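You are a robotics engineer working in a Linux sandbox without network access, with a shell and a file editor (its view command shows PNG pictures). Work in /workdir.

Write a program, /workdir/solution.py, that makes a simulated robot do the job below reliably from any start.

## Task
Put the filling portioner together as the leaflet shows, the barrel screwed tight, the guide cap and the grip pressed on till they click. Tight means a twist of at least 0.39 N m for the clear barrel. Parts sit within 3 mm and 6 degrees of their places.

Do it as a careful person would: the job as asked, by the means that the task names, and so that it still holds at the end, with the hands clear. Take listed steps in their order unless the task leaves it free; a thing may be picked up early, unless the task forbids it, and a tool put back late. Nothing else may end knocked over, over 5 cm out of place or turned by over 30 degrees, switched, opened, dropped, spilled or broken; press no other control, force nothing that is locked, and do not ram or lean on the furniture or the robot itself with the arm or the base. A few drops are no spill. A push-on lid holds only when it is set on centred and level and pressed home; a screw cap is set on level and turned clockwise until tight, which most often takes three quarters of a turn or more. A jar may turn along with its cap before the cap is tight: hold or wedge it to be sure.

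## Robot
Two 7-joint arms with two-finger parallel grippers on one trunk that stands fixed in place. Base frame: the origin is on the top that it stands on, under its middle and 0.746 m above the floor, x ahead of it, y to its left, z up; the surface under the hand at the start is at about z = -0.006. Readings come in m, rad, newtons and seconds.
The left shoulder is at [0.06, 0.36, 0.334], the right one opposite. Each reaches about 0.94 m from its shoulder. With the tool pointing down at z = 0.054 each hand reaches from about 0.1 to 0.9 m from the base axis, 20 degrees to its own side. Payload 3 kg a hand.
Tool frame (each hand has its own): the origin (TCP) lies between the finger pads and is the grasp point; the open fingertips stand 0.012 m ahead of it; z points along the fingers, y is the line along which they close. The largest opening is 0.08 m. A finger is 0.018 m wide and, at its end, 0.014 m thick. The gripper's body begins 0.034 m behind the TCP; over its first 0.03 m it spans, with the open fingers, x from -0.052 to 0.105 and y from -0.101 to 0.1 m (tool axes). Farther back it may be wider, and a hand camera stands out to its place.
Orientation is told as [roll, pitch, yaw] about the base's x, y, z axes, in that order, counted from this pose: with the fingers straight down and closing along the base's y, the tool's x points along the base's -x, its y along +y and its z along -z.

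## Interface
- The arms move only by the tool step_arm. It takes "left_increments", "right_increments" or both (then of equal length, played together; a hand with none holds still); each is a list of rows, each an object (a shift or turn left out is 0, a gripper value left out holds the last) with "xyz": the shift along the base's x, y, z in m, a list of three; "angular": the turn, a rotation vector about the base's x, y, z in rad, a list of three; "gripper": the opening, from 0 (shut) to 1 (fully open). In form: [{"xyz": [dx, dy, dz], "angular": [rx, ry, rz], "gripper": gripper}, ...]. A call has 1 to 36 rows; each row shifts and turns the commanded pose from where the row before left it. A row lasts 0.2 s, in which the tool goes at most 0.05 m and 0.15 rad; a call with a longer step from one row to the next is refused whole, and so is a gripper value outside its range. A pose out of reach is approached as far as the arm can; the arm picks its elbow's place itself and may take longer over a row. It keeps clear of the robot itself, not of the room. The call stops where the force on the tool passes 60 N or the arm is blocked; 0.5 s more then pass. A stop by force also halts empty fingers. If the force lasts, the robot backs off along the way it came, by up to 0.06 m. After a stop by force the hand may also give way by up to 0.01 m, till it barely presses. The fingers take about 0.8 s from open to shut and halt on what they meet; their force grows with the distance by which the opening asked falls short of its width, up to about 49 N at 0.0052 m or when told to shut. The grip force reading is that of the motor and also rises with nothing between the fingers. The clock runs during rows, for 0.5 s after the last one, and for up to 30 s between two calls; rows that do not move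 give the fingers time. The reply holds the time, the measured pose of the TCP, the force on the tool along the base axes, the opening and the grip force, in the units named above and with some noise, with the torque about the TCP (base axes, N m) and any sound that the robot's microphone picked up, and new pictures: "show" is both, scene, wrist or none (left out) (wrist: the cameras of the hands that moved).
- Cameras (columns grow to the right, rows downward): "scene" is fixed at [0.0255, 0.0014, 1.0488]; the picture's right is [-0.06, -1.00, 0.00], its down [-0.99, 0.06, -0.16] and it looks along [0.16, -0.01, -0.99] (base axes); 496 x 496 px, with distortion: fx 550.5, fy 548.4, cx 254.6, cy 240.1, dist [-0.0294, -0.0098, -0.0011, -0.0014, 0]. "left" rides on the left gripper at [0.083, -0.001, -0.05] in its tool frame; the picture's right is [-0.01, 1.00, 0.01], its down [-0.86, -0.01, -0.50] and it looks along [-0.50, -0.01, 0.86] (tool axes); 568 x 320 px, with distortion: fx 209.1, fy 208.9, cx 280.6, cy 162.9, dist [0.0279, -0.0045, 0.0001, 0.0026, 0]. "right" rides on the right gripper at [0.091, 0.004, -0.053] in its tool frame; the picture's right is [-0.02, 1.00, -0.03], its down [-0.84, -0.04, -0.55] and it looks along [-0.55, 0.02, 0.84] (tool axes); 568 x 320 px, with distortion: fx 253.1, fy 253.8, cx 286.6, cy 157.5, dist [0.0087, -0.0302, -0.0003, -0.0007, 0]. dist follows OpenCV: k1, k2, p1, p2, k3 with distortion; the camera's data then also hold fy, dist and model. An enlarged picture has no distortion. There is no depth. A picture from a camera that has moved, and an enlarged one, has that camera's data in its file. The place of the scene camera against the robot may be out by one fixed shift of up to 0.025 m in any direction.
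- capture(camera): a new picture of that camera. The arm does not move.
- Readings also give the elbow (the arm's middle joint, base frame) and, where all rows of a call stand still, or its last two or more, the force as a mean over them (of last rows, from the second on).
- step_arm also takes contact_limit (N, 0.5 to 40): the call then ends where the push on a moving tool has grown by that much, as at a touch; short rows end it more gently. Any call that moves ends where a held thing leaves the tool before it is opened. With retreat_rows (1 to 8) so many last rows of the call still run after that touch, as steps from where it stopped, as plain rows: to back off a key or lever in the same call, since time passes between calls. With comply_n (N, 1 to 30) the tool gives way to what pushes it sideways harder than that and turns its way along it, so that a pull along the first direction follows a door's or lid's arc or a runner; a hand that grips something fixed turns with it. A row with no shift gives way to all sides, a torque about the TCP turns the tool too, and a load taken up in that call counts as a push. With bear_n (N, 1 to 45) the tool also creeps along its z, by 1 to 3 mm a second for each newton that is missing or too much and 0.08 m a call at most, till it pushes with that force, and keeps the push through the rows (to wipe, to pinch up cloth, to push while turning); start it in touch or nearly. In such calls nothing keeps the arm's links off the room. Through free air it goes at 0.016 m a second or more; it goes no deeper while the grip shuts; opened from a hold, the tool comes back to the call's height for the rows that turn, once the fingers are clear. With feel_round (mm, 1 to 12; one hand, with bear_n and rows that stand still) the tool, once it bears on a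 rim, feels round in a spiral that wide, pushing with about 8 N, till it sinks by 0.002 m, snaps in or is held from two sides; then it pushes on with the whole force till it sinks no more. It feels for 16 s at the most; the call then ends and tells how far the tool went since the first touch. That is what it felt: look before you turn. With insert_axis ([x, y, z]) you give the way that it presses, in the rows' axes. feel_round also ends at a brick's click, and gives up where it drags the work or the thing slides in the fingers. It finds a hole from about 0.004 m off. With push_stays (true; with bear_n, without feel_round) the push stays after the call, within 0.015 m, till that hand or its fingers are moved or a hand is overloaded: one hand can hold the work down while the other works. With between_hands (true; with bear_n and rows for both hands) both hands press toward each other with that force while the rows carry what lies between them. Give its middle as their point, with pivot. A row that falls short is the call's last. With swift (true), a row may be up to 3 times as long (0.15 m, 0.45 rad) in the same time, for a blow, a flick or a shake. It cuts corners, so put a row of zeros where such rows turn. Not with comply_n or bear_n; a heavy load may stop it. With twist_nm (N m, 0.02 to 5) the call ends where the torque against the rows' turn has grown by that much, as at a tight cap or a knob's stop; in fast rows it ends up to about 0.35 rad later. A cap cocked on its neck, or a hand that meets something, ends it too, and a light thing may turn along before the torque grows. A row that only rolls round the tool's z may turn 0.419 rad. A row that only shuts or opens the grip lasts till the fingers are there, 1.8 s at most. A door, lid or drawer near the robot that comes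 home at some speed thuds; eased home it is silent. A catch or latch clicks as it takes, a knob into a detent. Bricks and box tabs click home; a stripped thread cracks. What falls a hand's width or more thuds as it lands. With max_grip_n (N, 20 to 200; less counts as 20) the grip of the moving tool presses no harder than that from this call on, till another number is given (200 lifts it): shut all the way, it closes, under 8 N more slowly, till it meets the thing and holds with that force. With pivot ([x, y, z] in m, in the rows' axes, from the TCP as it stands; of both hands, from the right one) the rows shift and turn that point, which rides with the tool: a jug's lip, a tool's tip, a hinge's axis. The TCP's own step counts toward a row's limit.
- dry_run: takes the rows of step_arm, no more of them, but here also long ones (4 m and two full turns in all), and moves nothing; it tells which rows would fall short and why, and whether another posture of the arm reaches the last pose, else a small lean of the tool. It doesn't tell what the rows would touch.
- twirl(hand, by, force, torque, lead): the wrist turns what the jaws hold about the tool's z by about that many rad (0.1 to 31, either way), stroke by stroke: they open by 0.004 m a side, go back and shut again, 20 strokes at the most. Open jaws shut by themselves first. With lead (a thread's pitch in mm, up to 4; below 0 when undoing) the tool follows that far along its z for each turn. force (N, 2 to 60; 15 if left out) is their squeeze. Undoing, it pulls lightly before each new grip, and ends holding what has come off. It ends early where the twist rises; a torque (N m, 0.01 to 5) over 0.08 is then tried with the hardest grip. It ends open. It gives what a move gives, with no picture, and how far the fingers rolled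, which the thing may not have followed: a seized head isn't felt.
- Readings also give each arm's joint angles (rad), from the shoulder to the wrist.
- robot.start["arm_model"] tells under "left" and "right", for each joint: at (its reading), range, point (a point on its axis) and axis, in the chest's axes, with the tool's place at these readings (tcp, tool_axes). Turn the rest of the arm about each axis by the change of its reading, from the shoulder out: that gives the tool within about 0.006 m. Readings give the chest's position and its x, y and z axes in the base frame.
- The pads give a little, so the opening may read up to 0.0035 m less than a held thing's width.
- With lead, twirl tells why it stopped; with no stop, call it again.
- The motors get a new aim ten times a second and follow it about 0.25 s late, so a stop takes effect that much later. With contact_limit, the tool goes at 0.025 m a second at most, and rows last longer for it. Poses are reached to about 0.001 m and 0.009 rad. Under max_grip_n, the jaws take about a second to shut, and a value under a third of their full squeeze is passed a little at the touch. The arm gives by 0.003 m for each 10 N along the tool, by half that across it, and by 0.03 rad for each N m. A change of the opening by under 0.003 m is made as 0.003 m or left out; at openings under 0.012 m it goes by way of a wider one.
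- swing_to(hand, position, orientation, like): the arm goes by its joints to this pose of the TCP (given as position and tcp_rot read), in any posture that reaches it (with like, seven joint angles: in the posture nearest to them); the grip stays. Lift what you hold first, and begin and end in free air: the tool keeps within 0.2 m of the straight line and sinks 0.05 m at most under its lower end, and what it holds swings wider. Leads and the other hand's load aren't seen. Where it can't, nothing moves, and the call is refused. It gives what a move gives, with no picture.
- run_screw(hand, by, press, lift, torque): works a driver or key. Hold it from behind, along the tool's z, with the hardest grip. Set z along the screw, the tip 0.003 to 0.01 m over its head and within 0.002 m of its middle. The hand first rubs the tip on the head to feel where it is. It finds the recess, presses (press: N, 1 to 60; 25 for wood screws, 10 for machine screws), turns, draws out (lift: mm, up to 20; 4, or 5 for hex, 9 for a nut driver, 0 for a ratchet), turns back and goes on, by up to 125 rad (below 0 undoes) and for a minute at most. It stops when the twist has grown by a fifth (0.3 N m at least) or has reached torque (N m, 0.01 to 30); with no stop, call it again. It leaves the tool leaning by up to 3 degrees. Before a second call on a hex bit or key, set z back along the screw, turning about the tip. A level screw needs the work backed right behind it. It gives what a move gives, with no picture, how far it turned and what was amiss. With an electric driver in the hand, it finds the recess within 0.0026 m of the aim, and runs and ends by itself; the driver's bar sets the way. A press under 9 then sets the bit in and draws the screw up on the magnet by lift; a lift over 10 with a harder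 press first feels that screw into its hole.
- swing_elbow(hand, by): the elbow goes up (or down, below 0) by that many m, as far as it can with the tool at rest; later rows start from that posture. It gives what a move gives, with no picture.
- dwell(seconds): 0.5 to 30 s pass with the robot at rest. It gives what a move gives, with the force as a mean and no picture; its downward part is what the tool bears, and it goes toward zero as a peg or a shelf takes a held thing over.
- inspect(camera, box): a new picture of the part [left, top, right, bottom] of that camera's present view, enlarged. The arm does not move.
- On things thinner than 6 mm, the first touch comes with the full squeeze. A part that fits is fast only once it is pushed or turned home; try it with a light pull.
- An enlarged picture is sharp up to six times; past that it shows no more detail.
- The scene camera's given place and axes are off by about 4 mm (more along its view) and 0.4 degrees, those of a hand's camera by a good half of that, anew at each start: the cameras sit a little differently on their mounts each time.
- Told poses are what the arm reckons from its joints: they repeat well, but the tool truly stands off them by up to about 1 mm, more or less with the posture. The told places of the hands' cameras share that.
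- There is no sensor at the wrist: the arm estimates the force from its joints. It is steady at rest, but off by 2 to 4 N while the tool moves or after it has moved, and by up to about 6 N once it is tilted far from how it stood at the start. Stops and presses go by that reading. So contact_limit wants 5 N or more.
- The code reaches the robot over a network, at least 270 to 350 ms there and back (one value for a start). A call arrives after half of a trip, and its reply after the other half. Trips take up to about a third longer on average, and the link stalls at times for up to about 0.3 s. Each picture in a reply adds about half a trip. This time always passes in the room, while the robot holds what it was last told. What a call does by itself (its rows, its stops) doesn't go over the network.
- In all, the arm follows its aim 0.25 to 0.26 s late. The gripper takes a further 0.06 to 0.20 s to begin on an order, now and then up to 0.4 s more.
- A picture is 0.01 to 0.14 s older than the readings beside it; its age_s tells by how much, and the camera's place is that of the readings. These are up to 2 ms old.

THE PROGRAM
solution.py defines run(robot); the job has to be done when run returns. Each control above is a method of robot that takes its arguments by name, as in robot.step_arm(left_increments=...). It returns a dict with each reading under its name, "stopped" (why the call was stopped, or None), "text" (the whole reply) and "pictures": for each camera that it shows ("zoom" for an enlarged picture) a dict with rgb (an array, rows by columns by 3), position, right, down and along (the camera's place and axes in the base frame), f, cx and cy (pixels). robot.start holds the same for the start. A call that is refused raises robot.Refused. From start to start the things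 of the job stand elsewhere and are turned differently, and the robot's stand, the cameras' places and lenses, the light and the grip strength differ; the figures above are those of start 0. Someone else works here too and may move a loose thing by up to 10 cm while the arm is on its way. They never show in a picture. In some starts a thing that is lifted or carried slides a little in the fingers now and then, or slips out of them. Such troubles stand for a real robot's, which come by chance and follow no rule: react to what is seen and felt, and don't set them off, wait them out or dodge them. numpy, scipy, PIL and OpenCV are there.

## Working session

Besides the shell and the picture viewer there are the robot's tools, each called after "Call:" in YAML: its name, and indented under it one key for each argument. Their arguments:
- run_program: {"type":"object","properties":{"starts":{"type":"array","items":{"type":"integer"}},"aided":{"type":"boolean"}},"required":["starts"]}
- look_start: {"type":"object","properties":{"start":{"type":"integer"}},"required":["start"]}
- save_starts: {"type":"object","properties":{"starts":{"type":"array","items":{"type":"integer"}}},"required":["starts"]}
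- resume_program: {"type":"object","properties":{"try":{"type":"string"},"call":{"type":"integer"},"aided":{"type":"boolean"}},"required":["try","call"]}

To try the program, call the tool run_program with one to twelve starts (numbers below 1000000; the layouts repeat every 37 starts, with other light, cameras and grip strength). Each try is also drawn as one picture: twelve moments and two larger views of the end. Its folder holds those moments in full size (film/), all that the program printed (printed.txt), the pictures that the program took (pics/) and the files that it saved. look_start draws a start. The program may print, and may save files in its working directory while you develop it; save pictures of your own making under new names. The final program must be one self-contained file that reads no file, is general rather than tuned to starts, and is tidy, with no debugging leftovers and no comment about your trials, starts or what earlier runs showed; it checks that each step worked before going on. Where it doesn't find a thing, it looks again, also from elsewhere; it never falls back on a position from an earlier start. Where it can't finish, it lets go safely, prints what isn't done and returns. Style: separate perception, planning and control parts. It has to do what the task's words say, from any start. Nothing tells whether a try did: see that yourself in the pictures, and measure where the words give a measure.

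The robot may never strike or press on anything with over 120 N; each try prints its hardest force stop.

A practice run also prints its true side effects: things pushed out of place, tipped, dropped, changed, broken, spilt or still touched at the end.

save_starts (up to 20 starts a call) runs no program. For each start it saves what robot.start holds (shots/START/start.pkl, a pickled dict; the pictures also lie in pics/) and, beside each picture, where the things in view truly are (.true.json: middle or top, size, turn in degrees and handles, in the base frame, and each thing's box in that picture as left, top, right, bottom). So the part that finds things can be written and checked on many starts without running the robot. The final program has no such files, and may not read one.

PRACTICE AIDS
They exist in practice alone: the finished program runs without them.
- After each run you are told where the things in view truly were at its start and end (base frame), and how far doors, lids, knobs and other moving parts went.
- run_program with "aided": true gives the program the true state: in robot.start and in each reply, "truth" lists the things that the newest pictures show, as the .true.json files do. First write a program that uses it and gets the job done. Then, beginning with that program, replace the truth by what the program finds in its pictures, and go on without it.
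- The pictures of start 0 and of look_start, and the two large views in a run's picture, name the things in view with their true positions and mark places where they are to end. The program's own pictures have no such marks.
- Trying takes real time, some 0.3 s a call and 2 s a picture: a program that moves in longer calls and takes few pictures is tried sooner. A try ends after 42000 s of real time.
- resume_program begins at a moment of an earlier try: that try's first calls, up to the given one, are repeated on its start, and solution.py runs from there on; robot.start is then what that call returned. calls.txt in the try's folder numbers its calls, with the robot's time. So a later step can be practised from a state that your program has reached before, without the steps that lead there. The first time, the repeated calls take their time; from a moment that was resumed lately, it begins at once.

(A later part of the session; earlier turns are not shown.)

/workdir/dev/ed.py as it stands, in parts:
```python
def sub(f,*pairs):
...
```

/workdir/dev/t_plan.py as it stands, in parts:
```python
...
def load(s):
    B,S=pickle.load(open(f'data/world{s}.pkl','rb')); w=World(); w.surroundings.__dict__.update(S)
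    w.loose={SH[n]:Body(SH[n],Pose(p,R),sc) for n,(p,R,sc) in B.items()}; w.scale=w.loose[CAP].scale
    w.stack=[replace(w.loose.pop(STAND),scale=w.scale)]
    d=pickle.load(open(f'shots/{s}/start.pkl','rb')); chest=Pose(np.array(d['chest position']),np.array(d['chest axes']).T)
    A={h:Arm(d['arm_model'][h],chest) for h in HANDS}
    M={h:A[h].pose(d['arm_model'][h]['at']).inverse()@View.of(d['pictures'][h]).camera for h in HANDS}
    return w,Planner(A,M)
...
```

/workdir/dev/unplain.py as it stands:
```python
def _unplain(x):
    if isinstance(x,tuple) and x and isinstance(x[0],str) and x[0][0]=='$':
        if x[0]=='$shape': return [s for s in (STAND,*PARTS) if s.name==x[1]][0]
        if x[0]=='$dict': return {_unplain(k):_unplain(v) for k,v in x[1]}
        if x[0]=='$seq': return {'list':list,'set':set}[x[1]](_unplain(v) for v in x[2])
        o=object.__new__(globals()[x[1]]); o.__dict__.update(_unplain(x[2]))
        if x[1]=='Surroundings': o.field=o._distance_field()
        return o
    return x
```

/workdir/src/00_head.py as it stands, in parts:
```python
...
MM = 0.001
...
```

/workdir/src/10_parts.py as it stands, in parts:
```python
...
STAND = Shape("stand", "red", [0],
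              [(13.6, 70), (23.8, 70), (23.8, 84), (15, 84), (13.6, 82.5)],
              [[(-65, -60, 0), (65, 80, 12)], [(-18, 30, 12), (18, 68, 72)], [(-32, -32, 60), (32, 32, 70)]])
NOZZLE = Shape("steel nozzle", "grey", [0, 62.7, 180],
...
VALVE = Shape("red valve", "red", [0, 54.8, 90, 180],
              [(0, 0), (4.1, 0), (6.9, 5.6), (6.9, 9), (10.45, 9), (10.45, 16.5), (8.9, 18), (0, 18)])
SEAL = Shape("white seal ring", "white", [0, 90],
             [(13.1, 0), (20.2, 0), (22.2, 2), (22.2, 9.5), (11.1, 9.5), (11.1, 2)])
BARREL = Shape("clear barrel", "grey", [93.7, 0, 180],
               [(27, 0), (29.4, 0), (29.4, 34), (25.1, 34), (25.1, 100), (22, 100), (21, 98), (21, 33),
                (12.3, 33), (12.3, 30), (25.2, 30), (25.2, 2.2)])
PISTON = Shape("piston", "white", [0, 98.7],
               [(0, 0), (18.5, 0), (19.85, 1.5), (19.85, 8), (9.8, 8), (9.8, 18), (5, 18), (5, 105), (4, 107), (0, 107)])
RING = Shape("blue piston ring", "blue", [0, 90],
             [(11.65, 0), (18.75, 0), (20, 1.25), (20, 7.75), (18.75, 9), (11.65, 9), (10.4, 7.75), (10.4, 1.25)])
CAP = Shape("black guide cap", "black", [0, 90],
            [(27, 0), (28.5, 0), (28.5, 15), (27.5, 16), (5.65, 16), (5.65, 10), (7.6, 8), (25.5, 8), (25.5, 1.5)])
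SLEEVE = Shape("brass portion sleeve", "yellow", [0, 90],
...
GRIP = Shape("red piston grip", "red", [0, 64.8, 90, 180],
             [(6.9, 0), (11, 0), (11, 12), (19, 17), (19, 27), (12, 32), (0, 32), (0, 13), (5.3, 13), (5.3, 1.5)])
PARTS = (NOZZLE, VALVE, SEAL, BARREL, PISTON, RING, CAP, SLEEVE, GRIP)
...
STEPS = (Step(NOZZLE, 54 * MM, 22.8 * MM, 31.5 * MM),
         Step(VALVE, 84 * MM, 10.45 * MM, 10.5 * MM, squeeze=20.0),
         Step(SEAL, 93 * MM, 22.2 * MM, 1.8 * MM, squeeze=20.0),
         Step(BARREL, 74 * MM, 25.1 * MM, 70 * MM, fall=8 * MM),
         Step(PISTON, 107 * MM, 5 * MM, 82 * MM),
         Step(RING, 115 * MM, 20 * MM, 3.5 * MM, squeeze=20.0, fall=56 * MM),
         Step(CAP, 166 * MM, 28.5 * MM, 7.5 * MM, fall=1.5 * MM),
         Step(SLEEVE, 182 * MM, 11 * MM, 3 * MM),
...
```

```bash
cd /workdir && cat dev/tail.py dev/build.py dev/ed.py dev/t_plan.py dev/diag.py dev/lib.py
```

```text
import pickle, time, traceback, os
from PIL import Image
np.set_printoptions(precision=2,suppress=True,linewidth=220)
_L=open('log.txt','w'); _N=[0,0]; _T={}
def _overlay(view,bodies,screens):
    im=np.ascontiguousarray(view.rgb).copy()
    for b,(pts,n,w) in zip(bodies,visible_edges(view,bodies,screens)):
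        for (u,v),ww in zip(view.project(b.outward(pts)),w): cv2.circle(im,(int(round(u)),int(round(v))),1,(255,255,0) if ww==1 else (0,255,255),-1)
    return im
def _plain(x):
    if isinstance(x,Shape): return ('$shape',x.name)
    if isinstance(x,(Pose,Body,View,Station,World,Surroundings,Arm,Fit,Step)): return ('$obj',type(x).__name__,_plain({k:v for k,v in x.__dict__.items() if k!='field'}))
    if isinstance(x,dict): return ('$dict',[(_plain(k),_plain(v)) for k,v in x.items()])
    if isinstance(x,(list,set)): return ('$seq',type(x).__name__,[_plain(v) for v in x])
    return x
exec(open('/workdir/dev/unplain.py').read())
def LOG(*a): print('  #',*a,file=_L,flush=True)
def _logfit(n,fit,views,found,screens):
    v=views[-1]; name='m%03d_%s'%(_N[0],n.replace(' ','_'))
    Image.fromarray(_overlay(v,found,screens)).save(name+'.jpg',quality=90)
    pickle.dump(_plain([v,found,list(screens),dict(_T)]),open(name+'.pkl','wb'))
    b=found[-1]; t=_T.get(b.shape.name)
    LOG('measure',n,fit.values*1000,'sup %.2f scale %.4f'%(fit.support,b.scale),'bottom %.1f'%(b.bottom*1000),'ERR',(b.middle-t['centre'])*1000 if t else '',t.get('tilt') if t else '')
def _after(owner,name,note):
    f=owner[name] if isinstance(owner,dict) else getattr(owner,name)
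    def g(*a,**k):
        r=f(*a,**k); note(r,*a,**k); return r
    g.__name__=name
    owner.__setitem__(name,g) if isinstance(owner,dict) else setattr(owner,name,g)
import sys
def _who():
    n=[f.name for f in traceback.extract_stack()]
    return 'seat' if 'check_seat' in n else 'stack' if 'measure_stack' in n else 'guess' if 'identify' in n else 'loose'
_after(globals(),'locate',lambda r,bodies,views,reach,lift,growth,load=None,screens=():_who()=='guess' or _logfit(_who()+' '+bodies[-1].shape.name,r[1],views,r[0],[*screens]+([load.moved(views[-1].tool)] if load else [])))
_after(globals(),'locate_load',lambda r,load,views:_logfit('held '+load.shape.name,r[1],views,[r[0].moved(views[-1].tool)],[]))
_after(globals(),'camera_offset',lambda r,views:LOG('calib',r.values*1000,'sup %.2f'%r.support))
_after(Job,'lower',lambda r,*a:LOG('LOWER %.1f'%(r*1000)))
def _survey(r,w,O):
    LOG('SURVEY',r,len(O),*['%s %.2f t%.0f e%.0f;'%(b.shape.name.split()[-1],likeness(b,O),np.degrees(angle_between(b.axis,UP)),1000*np.linalg.norm(b.middle-_T[b.shape.name]['centre']) if b.shape.name in _T else -1) for b in w.bodies])
_after(World,'take_in',_survey)
def _init(s,*a):
    Exception.__init__(s,*a); LOG('TROUBLE',_N[0],*a,[f.name for f in traceback.extract_stack()][-5:-1]); print('T',_N[0],*a)
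Trouble.__init__=_init
def MARK(job):
    if _N[1]==_N[0]: return
    _N[1]=_N[0]; LOG('MARK',_N[0],[b.shape.name for b in job.world.stack[-1:]],'level %.1f scale %.4f cpu %.0f'%(job.world.level*1000,job.world.scale,time.process_time()))
    for b in job.world.stack[-1:]:
        for n in {b.shape.name,'portioner stand'}:
            if n in _T: LOG('TRUTH',n,[v for k,v in _T[n].items() if k not in('name','box','size')])
    rig={k:v for k,v in job.rig.__dict__.items() if k not in('robot','readings')}
    pickle.dump(_plain([rig,{k:v for k,v in job.__dict__.items() if k not in('rig','planner')},{k:v for k,v in job.rig.readings.items() if k!='pictures'}]),open('state%d.pkl'%_N[0],'wb'))
class Spy:
    def __init__(s,robot): s.r=robot; s.start=robot.start; s.Refused=robot.Refused; s.note(robot.start)
    def note(s,r):
        for t in r.get('truth') or []:
            o=_T.get(t['name'])
            if o and 'basket' not in t['name'] and abs(o['centre'][2]-t['centre'][2])<.03 and np.linalg.norm(np.subtract(o['centre'],t['centre'])[:2])>.004 and t['centre'][2]<.07: LOG('MOVED',t['name'],o['centre'],t['centre'],t.get('tilt'))
            _T[t['name']]=t
    def __getattr__(s,name):
        def call(**k):
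            h=k.get('hand') or k.get('camera') or ('left' if 'left_increments' in k else 'right')
            try: r=getattr(s.r,name)(**k)
            except s.r.Refused as e:
                print(_N[0],name,h,'REFUSED',str(e)[:90],file=_L,flush=True); raise
            _N[0]+=1; s.note(r)
            if name=='capture': pickle.dump({**r['pictures'][h],'truth':dict(_T)},open('c%03d_%s.pkl'%(_N[0],h),'wb'))
            if h+'_position' in r:
                ex=[l[:150] for l in r['text'].split('\n') if l and not l.startswith(('left_','right_','chest','t:','head pan','hardest press','stops so far','stopped')) and 'joints allow' not in l]
                o={a:b for a,b in k.items() if a not in('hand','position','orientation','like','left_increments','right_increments')}
                if name=='swing_to': o='dq %.2f'%abs(np.array(r[h+'_joint angles'])-k['like']).max()
                print(_N[0],name[:5],h[0],r['t'],o or '',np.array(r[h+'_position'])*1000,np.array(r[h+'_tcp_rot']),'F',r[h+'_ft_force'],'T',r[h+'_torque'][2],'gap %.1f'%(r[h+'_finger_gap']*1000),r[h+'_gripper_force'],'q',np.round(r[h+'_joint angles'],1),*ex,(r['stopped'] or '')[:130],file=_L,flush=True)
            return r
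        return call
_run=run; _persist=Job.persist
def _p(job,action,step):
    job.task=[(a.__name__,s) for a,s,_ in job.tasks()].index((action.__name__,step)); MARK(job); return _persist(job,action,step)
Job.persist=_p
def WORK(job):
    for a,s,_ in list(job.tasks())[job.task:]: job.persist(a,s)
def run(robot):
    spy=Spy(robot)
    try:
        if RESUME:
            rig,rest,readings=_unplain(pickle.load(open('/workdir/runs/%s/state%d.pkl'%RESUME,'rb'))); _N[0]=RESUME[1]
            job=Job.__new__(Job); job.rig=Rig.__new__(Rig); job.rig.__dict__.update(rig,robot=spy,readings=readings); job.__dict__.update(rest); job.planner=Planner(job.rig.arms,job.rig.mounts)
            (EXPERIMENT or WORK)(job)
        elif EXPERIMENT: EXPERIMENT(Job(spy))
        else: _run(spy)
        LOG('END cpu %.0f'%time.process_time())
    except Exception as e:
        LOG(traceback.format_exc()); print('EXC',repr(e))
_after(Job,'survey',lambda r,job:MARK(job))
# usage: build.py [-r RUN CALL] [-e file]
import sys,glob
a=sys.argv[1:]; s=''.join(open(f).read() for f in sorted(glob.glob('/workdir/src/*.py')))
s+='\nRESUME=%r\nEXPERIMENT=None\n'%((a[a.index('-r')+1],int(a[a.index('-r')+2])) if '-r' in a else None,)
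s+=open('/workdir/dev/tail.py').read()
if '-e' in a: s+=open(a[a.index('-e')+1]).read()
compile(s,'s','exec'); open('/workdir/solution.py','w').write(s)
def sub(f,*pairs):
    import glob; f=glob.glob('/workdir/src/%s*'%f)[0] if isinstance(f,int) or f=='00' else f
    s=open(f).read()
    for a,b in zip(pairs[::2],pairs[1::2]):
        if isinstance(a,tuple):
            assert s.count(a[0])==1,(a[0],s.count(a[0])); i=s.index(a[0]); j=s.index(a[1],i+1) if a[1] else len(s); s=s[:i]+b+s[j:]
        else:
            assert s.count(a)==1,(a,s.count(a)); s=s.replace(a,b)
    open(f,'w').write(s)
exec(open('/workdir/dev/lib.py').read())
SH={s.name:s for s in (STAND,*PARTS)}
def load(s):
    B,S=pickle.load(open(f'data/world{s}.pkl','rb')); w=World(); w.surroundings.__dict__.update(S)
    w.loose={SH[n]:Body(SH[n],Pose(p,R),sc) for n,(p,R,sc) in B.items()}; w.scale=w.loose[CAP].scale
    w.stack=[replace(w.loose.pop(STAND),scale=w.scale)]
    d=pickle.load(open(f'shots/{s}/start.pkl','rb')); chest=Pose(np.array(d['chest position']),np.array(d['chest axes']).T)
    A={h:Arm(d['arm_model'][h],chest) for h in HANDS}
    M={h:A[h].pose(d['arm_model'][h]['at']).inverse()@View.of(d['pictures'][h]).camera for h in HANDS}
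    return w,Planner(A,M)
def lean(st): return np.arcsin(st.poses[0].R[2,0])
if __name__=='__main__':
  for s in sys.argv[1:] or [r.split('start')[1] for r in RUNS]:
    w,P=load(s); t0=time.time(); out=[]; tr=0
    for step in STEPS:
        o=step.shape.name.split()[-1][:3]+':'
        for k in range(4):
            b=w.loose[step.shape]; T=P.next_transfer(w,step,b)
            if T is None: o+='NONE'+str(b.middle[:2]); break
            h=T.pick.hand
            t1=time.time()
            r1=plan_route(P.space(w,h,0.08),PARKED,T.pick.posture)
            r2=plan_route(P.space(w,h,0.05,b.moved(T.pick.poses[0].inverse()),without=step.shape),T.pick.posture,T.place.posture)
            tr+=time.time()-t1
            o+=h[0].upper()+('%.1f,%.1f'%(lean(T.pick),lean(T.place)) if abs(lean(T.pick))+abs(lean(T.place))>0.01 else '')+('(%.1f)'%T.cost if T.cost>1 else '')
            o+=''.join('!NOROUTE' if r is None else '+'*(len(r)-1) for r in (r1,r2))
            w.loose[step.shape]=T.target
            if T.target.pose.p[2]>0.04: break
        del w.loose[step.shape]; w.stack.append(w.seat(step))
        if step.shape is BARREL:
            st,stroke=P.screwing(w,step); o+=' scr%.1f'%stroke+('(%.1f)'%st.cost if st else '')
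        if step.shape in (CAP,GRIP) and P.pressing(w,0.016) is None: o+=' NOPRESS'
        out.append(o)
    print(s,'%.0fs/%.0f'%(time.time()-t0,tr),*out,flush=True)
__name__='x'; exec(open('/workdir/dev/t_plan.py').read())
def why(sp,q=None,pose=None):
    F=sp.figure
    if q is not None: c=F.centres([q]); r=F.radii; names=[f'L{l+1}' for l in F.link]
    else: c=pose.outward(F.on_tool[:,:3])[None]; r=F.on_tool[:,3]; names=['']*len(r)
    n=len(F.on_tool); names[-n:]=(['hand']*5+['back','cam','brk']+['palm']*7+['jaw']*n)[:n]
    D={'wall':sp.surroundings.to_walls(c),'clut':sp.surroundings.to_clutter(c),'fixed':sp._to_balls(c,sp.fixed)-.004,'own':sp._to_balls(c,sp.own)-.004,'table':c[...,2]-sp.surroundings.level+.003}
    D['own'][:,:-n]=1
    for b in sp.bodies: D[b.shape.name]=b.distance(c)
    for b in sp.work: d=b.distance(c); d[:,-F.jaw_count:]=1; D['W'+b.shape.name]=d
    o=sorted((round(float((d[0]-1.1*r-.003).min())*1000),k,names[(d[0]-1.1*r).argmin()]) for k,d in D.items())
    return [x for x in o if x[0]<15 and x[1:]!=('table','jaw')]
def pickdiag(s,shape,upto=None,top=4):
    w,P=load(s); step=[x for x in STEPS if x.shape is shape][0]
    for x in STEPS[:STEPS.index(step)]: del w.loose[x.shape]; w.stack.append(w.seat(x))
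    b=w.loose[shape]; print('---',s,shape.name,b.middle,b.axis); res=[]
    for h in HANDS:
        sp=P.space(w,h,opening(step,b.scale),work=[b],without=shape)
        for g in P._grasps(b):
            for R in g:
                pose=grasp_pose(step,b,w.surroundings.level,R); Q=sp.arm.postures(pose,0.05); Q=Q[sp.arm.slack(Q).min(1)>0.08]
                if len(Q)==0: continue
                rm=sp.room(Q); rm=np.where(rm[0]>0,rm[1],np.minimum(*rm)); res.append((rm.max(),h,round(np.arctan2(-R[0,1],R[1,1]),2),round(np.arcsin(R[2,0]),2),sp,Q[rm.argmax()]))
    for r in sorted(res,key=lambda r:-r[0])[:top]: print('%.0f'%(r[0]*1000),*r[1:4],why(r[4],r[5]),r[5].round(1))
import glob,pickle,json,time,sys
for _f in sorted(glob.glob('/workdir/src/*.py')): exec(compile(open(_f).read(),_f,'exec'))
from PIL import Image
np.set_printoptions(precision=3,suppress=True,linewidth=200)
def loadview(f):
    p=pickle.load(open(f,'rb')); v=View.of(p)
    if 'tcp' in p: v=replace(v,tool=Pose(p['tcp'],p['R']),gap=p['gap'])
    return v,p
def overlay(view,bodies,screens=(),k=2,crop=True,size=None):
    im=cv2.resize(np.ascontiguousarray(view.rgb),None,fx=k,fy=k,interpolation=cv2.INTER_CUBIC); al=[]
    for b,(pts,n,w) in zip(bodies,visible_edges(view,bodies,screens)):
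        uv=(view.project(b.outward(pts))+0.5)*k-0.5; al.append(uv)
        for (u,v),ww in zip(uv,w): cv2.circle(im,(int(round(u)),int(round(v))),1,(255,255,0) if ww==1 else (0,255,255),-1)
    al=np.concatenate(al)
    if crop and len(al):
        c=(al.min(0)+al.max(0))/2; r=(al.max(0)-al.min(0)).max()/2+10
        im=cv2.getRectSubPix(im,(int(2*r),int(2*r)),tuple(float(round(x)) for x in c))
    if size: im=cv2.resize(im,(size,size),interpolation=cv2.INTER_AREA)
    return im
def sheet(ims,cols,out='/workdir/tmp/a.png'):
    h=max(i.shape[0] for i in ims);w=max(i.shape[1] for i in ims);rows=-(-len(ims)//cols)
    G=np.zeros((rows*h,cols*w,3),np.uint8)
    for k,i in enumerate(ims): G[k//cols*h:k//cols*h+i.shape[0],k%cols*w:k%cols*w+i.shape[1]]=i
    Image.fromarray(G).save(out)
DEBUG=[]
RUNS=[f'/workdir/runs/007_start{s}' for s in range(12)]+[f'/workdir/runs/016_start{s}' for s in (13,14,17,19,24,31,32,35)]
def survey(r): return [loadview(f'{r}/v_{h}{k}.pkl')[0] for h in HANDS for k in range(5)], json.load(open(r+'/truth.json'))
def tname(s): return 'portioner stand' if s is STAND else s.name
```

View /workdir/start0/pics/000_scene.png

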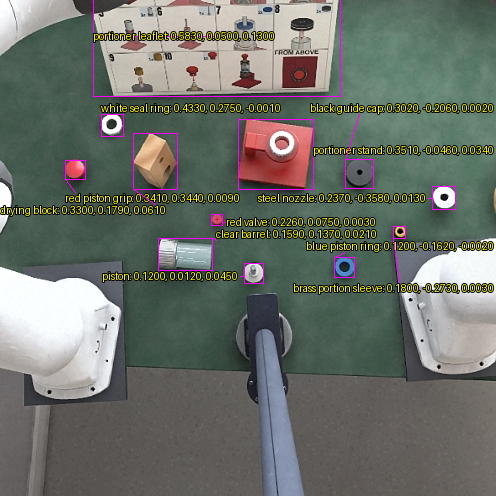

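```bash
cd /workdir && cat dev/x4.py dev/t_scale.py dev/t_map.py dev/rg.sh dev/lg.sh; ls runs/023_start16 | head -30; python3 -c "
import json; d=json.load(open('data/layouts.json')); print(type(d)); k=list(d)[0]; print(d[k])" | cut -c1-3000
```

```text
def EXPERIMENT(job):
    step=STEPS[4]; w=job.world; rig=job.rig; rig.snaps=0; P=job.planner
    piston=w.stack[-2]
    st=P._on_stack(w,0.026,[P._from_above(grasp_pose(step,piston,-np.inf,tool_axes(y)),0.035) for y in P.YAWS])
    job.approach_stack(st,0.026); h=job.hand
    def tr(tag): rig.look_closely(h,w.stack[-1].points,0.01); LOG('EXP',tag,[(n.split()[-1],_T[n]['centre'],_T[n].get('tilt')) for n in ('piston','blue piston ring')])
    g=grasp_pose(step,w.stack[-2],-np.inf,st.poses[0].R); job.go(g,stride=5*MM); tr('before')
    rig.set_gap(h,0,20); tr('gripped')
    for a in (.5,-.5,0): rig.move(h,Pose(g.p,turn(a*UP)@g.R),swivel=.14)
    tr('twist')
    for d in ([1,0,0],[0,1,0],[-1,0,0],[0,-1,0],[0,0,0]): rig.move(h,g.shifted(np.array(d)*2*MM))
    tr('wiggle')
    for k in range(2):
        rig.move(h,g.shifted(.02*UP)); rig.move(h,g)
    tr('pump')
exec(open('/workdir/dev/lib.py').read()); exec(open('/workdir/dev/unplain.py').read())
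SC=json.load(open('/workdir/data/scales.json'))
def M(f): return _unplain(pickle.load(open(f,'rb')))
def pairs(r,kind):
    fs=sorted(glob.glob(f'{r}/m*_{kind}_*.pkl')); n=lambda f:int(f.split('/m')[-1][:3])
    return [(a,b) for a,b in zip(fs,fs[1:]) if n(b)-n(a) in(2,3) and a.split(kind)[-1]==b.split(kind)[-1]]
if __name__=='__main__':
  res={}
  for r in sorted(sum([glob.glob(f'/workdir/runs/{p}*') for p in sys.argv[1:]],[])):
    S=SC[str(int(r.split('start')[1])%37)]
    for kind in('loose','stack'):
      for a,b in pairs(r,kind):
        (v1,_,s1,_),(v2,B,s2,T)=M(a),M(b)
        load=s2[0].moved(v2.tool.inverse()) if s2 else None
        F,fit=locate(B,[v1,v2],2*MM,5*MM,0.04,load); t=T.get(tname(B[-1].shape))
        if fit.support>0.5: res.setdefault((kind,B[-1].shape.name),[]).append([100*(F[-1].scale/S-1),(F[-1].top-t['foot_top_z'][1])*1000,fit.support])
  for k,v in res.items(): v=np.array(v); print(*k,'scale%',v[:,0].round(1),'dz',v[:,1].round(1),'sup %.2f'%v[:,2].mean())
exec(open('/workdir/dev/lib.py').read())
import os
ims=[]
for r in RUNS:
    s=r.split('start')[1]
    vs,T=survey(r); O=[Overview(v) for v in vs]; z0=T['portioner stand']['foot_top_z'][0]
    F=find_things([STAND],O,-0.004,1.0); sc=F[STAND].scale/1.025
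    F.update(find_things(PARTS,O,-0.004,sc,F.values()))
    bad=[x.name for x in PARTS if x not in F or np.linalg.norm(F[x].middle[:2]-T[x.name]['centre'][:2])>0.012]
    t=time.time(); S=Surroundings(O,-0.004,list(F.values())); print(s,bad,'%.1f'%(time.time()-t),end=' ')
    B=T['drying block']; print(B['size'],B.get('tilt'),'true h %.3f'%(B['foot_top_z'][1]-z0),'map %.3f'%S.heights[tuple(np.round((B['centre'][:2]-S.CORNER)/S.CELL).astype(int))], 'area %.4f'%((lambda L:(L==L[tuple(np.round((B['centre'][:2]-S.CORNER)/S.CELL).astype(int))]).sum())(ndimage.label(S.heights>0)[0])*36e-6))
    pickle.dump(({k.name:(b.pose.p,b.pose.R,b.scale) for k,b in F.items()},S.__dict__),open(f'data/world{s}.pkl','wb'))
    im=cv2.applyColorMap(np.uint8(np.sqrt(S.heights/0.32)*255),cv2.COLORMAP_TURBO)[...,::-1].copy(); im[S.heights==0]=40; im[S.to_walls(S.places)<0]=128
    ims.append(np.ascontiguousarray(im[::-1,::-1]))
sheet(ims,4)
# usage: rg.sh RUN FROM TO
awk -v a=$2 -v b=$3 '/^[0-9]/{n=$1} n>=a&&n<=b' runs/$1/log.txt | grep -v basket | sh dev/lg.sh | sed -e "s/{'contact_limit': \([0-9]*\)}/c\1/" -e "s/{'max_grip_n': 20.0}//" -e "s/'bear_n': /b/" -e "s/, 'twist_nm': /t/" -e 's/, /,/g' | cut -c1-${4:-170}
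sed -e 's/ q \[[^]]*\]//' -e "s/{'max_grip_n': 200.0} //" -e 's/ +- \[[^]]*\]//' -e 's/ (\(left\|right\) hand)//' -e 's/; the commanded.*//' -e 's/step_ //' -e 's/  */ /g' -e 's/the force on the tool changed by as much as was asked/touch/' -e 's/the torque grew by the amount asked/twist/' "$@"
c008_left.pkl
c010_left.pkl
c015_left.pkl
c018_left.pkl
c020_left.pkl
c025_right.pkl
c027_right.pkl
c031_right.pkl
c034_right.pkl
c036_right.pkl
c198_left.pkl
c200_left.pkl
c202_left.pkl
c204_left.pkl
c206_left.pkl
c210_right.pkl
c212_right.pkl
c214_right.pkl
c216_right.pkl
c218_right.pkl
c307_left.pkl
c309_left.pkl
c311_left.pkl
c313_left.pkl
c315_left.pkl
c319_right.pkl
c321_right.pkl
c323_right.pkl
c325_right.pkl
c327_right.pkl
<class 'dict'>
{'portioner stand': {'name': 'portioner stand', 'centre': [0.351, -0.046, 0.034], 'size': [0.123, 0.133, 0.08], 'yaw': -12.0, 'tilt': 0, 'foot_top_z': [-0.006, 0.074]}, 'steel nozzle': {'name': 'steel nozzle', 'centre': [0.237, -0.358, 0.013], 'size': [0.043, 0.043, 0.037], 'yaw': -72.0, 'tilt': 0, 'foot_top_z': [-0.006, 0.031]}, 'red valve': {'name': 'red valve', 'centre': [0.226, 0.075, 0.003], 'size': [0.02, 0.02, 0.017], 'yaw': 90.0, 'tilt': 0, 'foot_top_z': [-0.006, 0.011]}, 'white seal ring': {'name': 'white seal ring', 'centre': [0.433, 0.275, -0.001], 'size': [0.042, 0.042, 0.009], 'yaw': -25.0, 'tilt': 0, 'foot_top_z': [-0.006, 0.003]}, 'piston': {'name': 'piston', 'centre': [0.12, 0.012, 0.045], 'size': [0.038, 0.038, 0.101], 'yaw': -110.0, 'tilt': 0, 'foot_top_z': [-0.006, 0.096]}, 'blue piston ring': {'name': 'blue piston ring', 'centre': [0.12, -0.162, -0.002], 'size': [0.038, 0.038, 0.009], 'yaw': -35.0, 'tilt': 0, 'foot_top_z': [-0.007, 0.004]}, 'brass portion sleeve': {'name': 'brass portion sleeve', 'centre': [0.18, -0.273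, 0.003], 'size': [0.021, 0.021, 0.017], 'yaw': 68.0, 'tilt': 0, 'foot_top_z': [-0.006, 0.011]}, 'clear barrel': {'name': 'clear barrel', 'centre': [0.159, 0.137, 0.021], 'size': [0.056, 0.056, 0.095], 'yaw': -98.0, 'tilt': 94, 'foot_top_z': [-0.01, 0.052]}, 'black guide cap': {'name': 'black guide cap', 'centre': [0.302, -0.206, 0.002], 'size': [0.054, 0.054, 0.015], 'yaw': -129.0, 'tilt': 0, 'foot_top_z': [-0.006, 0.009]}, 'red piston grip': {'name': 'red piston grip', 'centre': [0.341, 0.344, 0.009], 'size': [0.036, 0.036, 0.03], 'yaw': -40.0, 'tilt': 0, 'foot_top_z': [-0.006, 0.025]}, 'portioner leaflet': {'name': 'portioner leaflet', 'centre': [0.583, 0.05, 0.13], 'size': [0.431, 0.198, 0.272], 'yaw': -92.0, 'tilt': 0, 'foot_top_z': [-0.006, 0.266]}, 'drying block': {'name': 'drying block', 'centre': [0.33, 0.179, 0.061], 'size': [0.133, 0.061, 0.032], 'yaw': 59.0, 'tilt': 90, 'foot_top_z': [-0.006, 0.127]}, 'small bamboo basket': {'name': 'small bamboo basket', 'centre': [0.222, -0.546, 0.019], 'size': [0.158, 0.158, 0.05], 'yaw': -66.0, 'tilt': 0, 'foot_top_z': [-0.006, 0.044]}}
```

```bash
cd /workdir && cp -r src /tmp/src_bak1 && cat dev/prof2.py | head -40 && python3 - <<'E'
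exec(open('dev/ed.py').read())
sub(10,
"[(13.6, 70), (23.8, 70), (23.8, 84), (15, 84), (13.6, 82.5)]","[(13.5, 72), (24, 72), (24, 83.1), (23.1, 84), (15, 84), (13.5, 82.4)]",
"[(-32, -32, 60), (32, 32, 70)]","[(-32, -32, 60), (32, 32, 72)]",
"(10.45, 9), (10.45, 16.5)","(10.5, 9), (10.5, 16.5)",
"[(13.1, 0), (20.2, 0), (22.2, 2), (22.2, 9.5), (11.1, 9.5), (11.1, 2)]","[(13.3, 0), (20, 0), (22.2, 2.2), (22.2, 9.5), (11.1, 9.5), (11.1, 2.2)]",
"(29.4, 34), (25.1, 34), (25.1, 100), (22, 100), (21, 98), (21, 33),","(29.4, 33), (24.7, 33), (24.7, 100), (22, 100), (20.6, 98.6), (20.6, 33),",
"(19.85, 1.5), (19.85, 8), (9.8, 8), (9.8, 18)","(19.8, 1.5), (19.8, 8), (9.7, 8), (9.7, 18)",
"(20, 1.25), (20, 7.75)","(19.9, 1.25), (19.9, 7.75)",
"[(27, 0), (28.5, 0), (28.5, 15), (27.5, 16)","[(27, 0), (27.9, 0), (28.4, 0.5), (28.4, 15), (27.4, 16)",
"(11, 12), (19, 17)","(11, 12.2), (19, 16.7)",
"10.45 * MM","10.5 * MM","25.1 * MM","24.7 * MM","28.5 * MM","28.4 * MM")
E
python3 dev/t_scale.py 023
```

```text
__name__='x'; exec(open('/workdir/dev/t_scale.py').read())
P={
'nozzle':(NOZZLE,dict(b=7.3,c=13,d=18,e=30,g=9,h=7.35,i=1.5,k=.3,m=.3),'[(5,0),(b,0),(c,d),(c,e),(22.8-k,e),(22.8,e+k),(22.8,39-m),(22.8-m,39),(g,39),(h,39-i),(h,20)]'),
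'nozzle0':(NOZZLE,dict(e=30,g=9,h=7.35,i=1.5),'[(5,0),(7.3,0),(13,18),(13,e),(22.8,e),(22.8,39),(g,39),(h,39-i),(h,20)]'),
'valve':(VALVE,dict(a=4.1,b=6.9,c=5.6,d=9,e=16.5,f=8.9),'[(0,0),(a,0),(b,c),(b,d),(10.5,d),(10.5,e),(f,18),(0,18)]'),
'barrel':(BARREL,dict(R=29.4,e=34,f=25.1,g=21,h=22,j=12.3,l=33,n=2),'[(27,0),(R,0),(R,e),(f,e),(f,100),(h,100),(g,100-n),(g,l),(j,l),(j,30),(25.2,30),(25.2,2.2)]'),
'stand':(STAND,dict(a=13.6,c=70,d=23.8,k=.5,m=1.4,n=1.5),'[(a,c),(d,c),(d,84-k),(d-k,84),(a+m,84),(a,84-n)]'),
'sleeve':(SLEEVE,dict(a=6.75,b=5.5,c=1.25,k=.5),'[(a,0),(11-k,0),(11,k),(11,18-k),(11-k,18),(a,18),(b,18-c),(b,c)]'),
'cap':(CAP,dict(R=28.5,k=1,g=5.65,m=.2),'[(27,0),(R-m,0),(R,m),(R,16-k),(R-k,16),(g,16),(g,10),(7.6,8),(25.5,8),(25.5,1.5)]'),
'grip':(GRIP,dict(b=11,c=12,d=17,e=27,f=12),'[(6.9,0),(b,0),(b,c),(19,d),(19,e),(f,32),(0,32),(0,13),(5.3,13),(5.3,1.5)]'),
'piston':(PISTON,dict(a=18.5,b=1.5,c=8,d=9.8,e=18,f=5,g=4,h=2),'[(0,0),(a,0),(19.8,b),(19.8,c),(d,c),(d,e),(f,e),(f,107-h),(g,107),(0,107)]'),
'seal':(SEAL,dict(a=11.1,k=2,m=2,n=.2,o=.2),'[(a+m,0),(22.2-k,0),(22.2,k),(22.2,9.5-n),(22.2-n,9.5),(a+o,9.5),(a,9.5-o),(a,m)]'),
}
class Warp(Body):
    def outward(self,Q):
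        Q=np.array(Q,float)
        if Q.ndim==2 and len(Q) and REF:
            ref=REF[0](); rz=np.c_[np.hypot(Q[:,0],Q[:,1]),Q[:,2]]; off=rz[:,None]-ref.starts
            sh=((off*ref.runs).sum(-1)/(ref.runs**2).sum(1)).clip(0,1); j=np.linalg.norm(off-sh[...,None]*ref.runs,axis=-1).argmin(1)
            new=self.shape.starts[j]+sh[np.arange(len(Q)),j][:,None]*self.shape.runs[j]
            Q=np.c_[Q[:,:2]*(new[:,0]/rz[:,0])[:,None],new[:,1]]
        return Body.outward(self,Q)
REF=[]
for tag in sys.argv[1:]:
    shape,par,expr=P[tag]; keys=list(par); n=len(keys); out=[]
    mk=lambda x:Shape('x','red',[0],eval(expr,dict(zip(keys,x))))
    for r in sorted(glob.glob('/workdir/runs/023*')):
        S=SC[str(int(r.split('start')[1])%37)]
        for a,b in pairs(r,'stack' if shape is STAND else 'loose'):
            if not a.endswith(shape.name.replace(' ','_')+'.pkl') or shape is PISTON and 'loose_pis' not in a: continue
            (v1,_,s1,_),(v2,(B,),s2,T)=M(a),M(b); t=T[tname(shape)]
            ray=B.middle-v2.camera.p; mid=v2.camera.p+ray*S/B.scale
            if shape is STAND: ray=B.on_axis(.084)-v2.camera.p; mid=v2.camera.p+ray*(t['foot_top_z'][1]-v2.camera.p[2])/ray[2]-.042*S*UP
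            def scenes(x):
                R=turn(x[n+3]*UP)@B.pose.R; w=Warp(mk(x[:n]),Pose(mid+x[n:n+3]-R[:,2]*S*shape.height/2,R),S); return [(v1,[w],s1),(v2,[w],s2)]
            E=EdgeFitter(scenes,np.r_[list(par.values()),0,0,0,0],[.7]*n+[.002,.002,.0005 if shape is STAND else .002,1e-6 if B.upright else .01])
            REF[:]=[lambda:mk(E.values[:n])]; F=E.refine((.7,.5,.5,.4,.3,.2,.2,.15,.1,.1)); REF.clear(); out.append(np.r_[F.values[:n],F.support])
    out=np.array(out); print(tag,len(out),' '.join(f'{k}={v:.2f}({e:.2f})' for k,v,e in zip(keys+['sup'],np.median(out,0),out.std(0))),flush=True)
loose steel nozzle scale% [-2.1 -0.5 -1.5 -1.1  0.3 -1.2] dz [ 1.2 -0.9 -0.   1.4 -1.1  1.6] sup 0.89
loose red valve scale% [ 0.6  0.5 -0.4  1.7 -0.2  0.4] dz [ 1.2 -0.3  2.4 -0.3  2.1  1.7] sup 0.96
loose white seal ring scale% [-0.5 -0.3  0.3 -0.1  1.2 -0.2] dz [ 0.3 -0.8 -0.2 -0.5 -1.  -0.4] sup 0.99
loose clear barrel scale% [-0.5 -0.1 -1.  -0.5 -0.6 -0.4 -0.6 -0.2 -1.  -1.2 -1.1  0.4 -1.2] dz [-34.4   1.1 -36.4  -0.5 -35.1   0.1 -34.7 -40.9   0.6 -36.5   1.3 -35.3   0.8] sup 0.86
loose piston scale% [ 0.  -0.6 -0.4  0.1  0.7  0.4] dz [ 1.3  0.1  1.8  1.3 -0.1  0.5] sup 0.86
loose blue piston ring scale% [-0.8  0.3  0.1 -0.3 -0.2 -0.1] dz [ 0.6 -2.  -0.6 -1.1  1.9  1.9] sup 0.97
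loose black guide cap scale% [-1.3  0.1  0.4  0.3 -0.5 -0. ] dz [1.8 0.3 0.3 1.2 1.1 0.9] sup 0.86
loose brass portion sleeve scale% [-0.8 -1.6 -0.7 -0.2  0.4 -0.   0.2  0.2] dz [1.1 1.8 1.8 0.1 0.5 1.5 0.1 1.1] sup 0.81
loose red piston grip scale% [ 0.3  0.8 -0.3  0.2] dz [ 0.4 -1.2  1.2  0.5] sup 0.99
stack stand scale% [-1.5 -0.4 -0.6 -0.6  0.4 -0.6] dz [ 1.2 -0.1  0.5  1.6  1.5  1. ] sup 0.67
stack steel nozzle scale% [-1.6 -1.  -1.4 -0.3 -0.6 -1.4] dz [ 0.6 -1.1  1.7  1.3  0.4  1.3] sup 0.75
stack red valve scale% [-0.4 -0.4 -1.5 -1.2 -0.8 -1.8] dz [ 0.2 -1.3  0.9 -0.   0.9  0.5] sup 0.77
stack white seal ring scale% [-0.9  0.7 -1.5 -1.8  0.5] dz [ 2.3 -1.2  2.  -0.7  2.1] sup 0.64
stack clear barrel scale% [-1.1 -0.3 -0.6 -1.6 -1.2  0.6 -0.5 -1.  -0.8 -0.7] dz [ 1.   0.6 -1.2  1.1  1.1 -2.   1.2  1.2  0.9  0.1] sup 0.82
stack piston scale% [-0.8 -0.6 -0.2 -1.2  0.3 -1.1  0.1 -0.7 -0.8 -0.4 -0.7] dz [  0.1  -0.   -1.3  -0.1 164.2   0.6  -0.1   0.1   0.5   0.8   1.2] sup 0.76
stack black guide cap scale% [ 0.4  0.6 -1.5 -1.1  1.1 -0.5  0.3 -0.1 -0.4  0.6 -1.7 -0.2 -0.6] dz [-0.7 -0.   2.1  1.6 -1.4 -0.5  0.3  0.7  1.3 -0.4  2.   0.6  1.3] sup 0.82
stack brass portion sleeve scale% [ 0.5  0.1  0.  -1.1] dz [-0.1 -0.4  1.4  1.6] sup 0.81
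stack red piston grip scale% [-1.2 -1.4  0.3  0.2 -0.5 -1.2 -1.5] dz [ 1.   1.9 -0.7 -0.3 -0.8  1.7  2.9] sup 0.77
```

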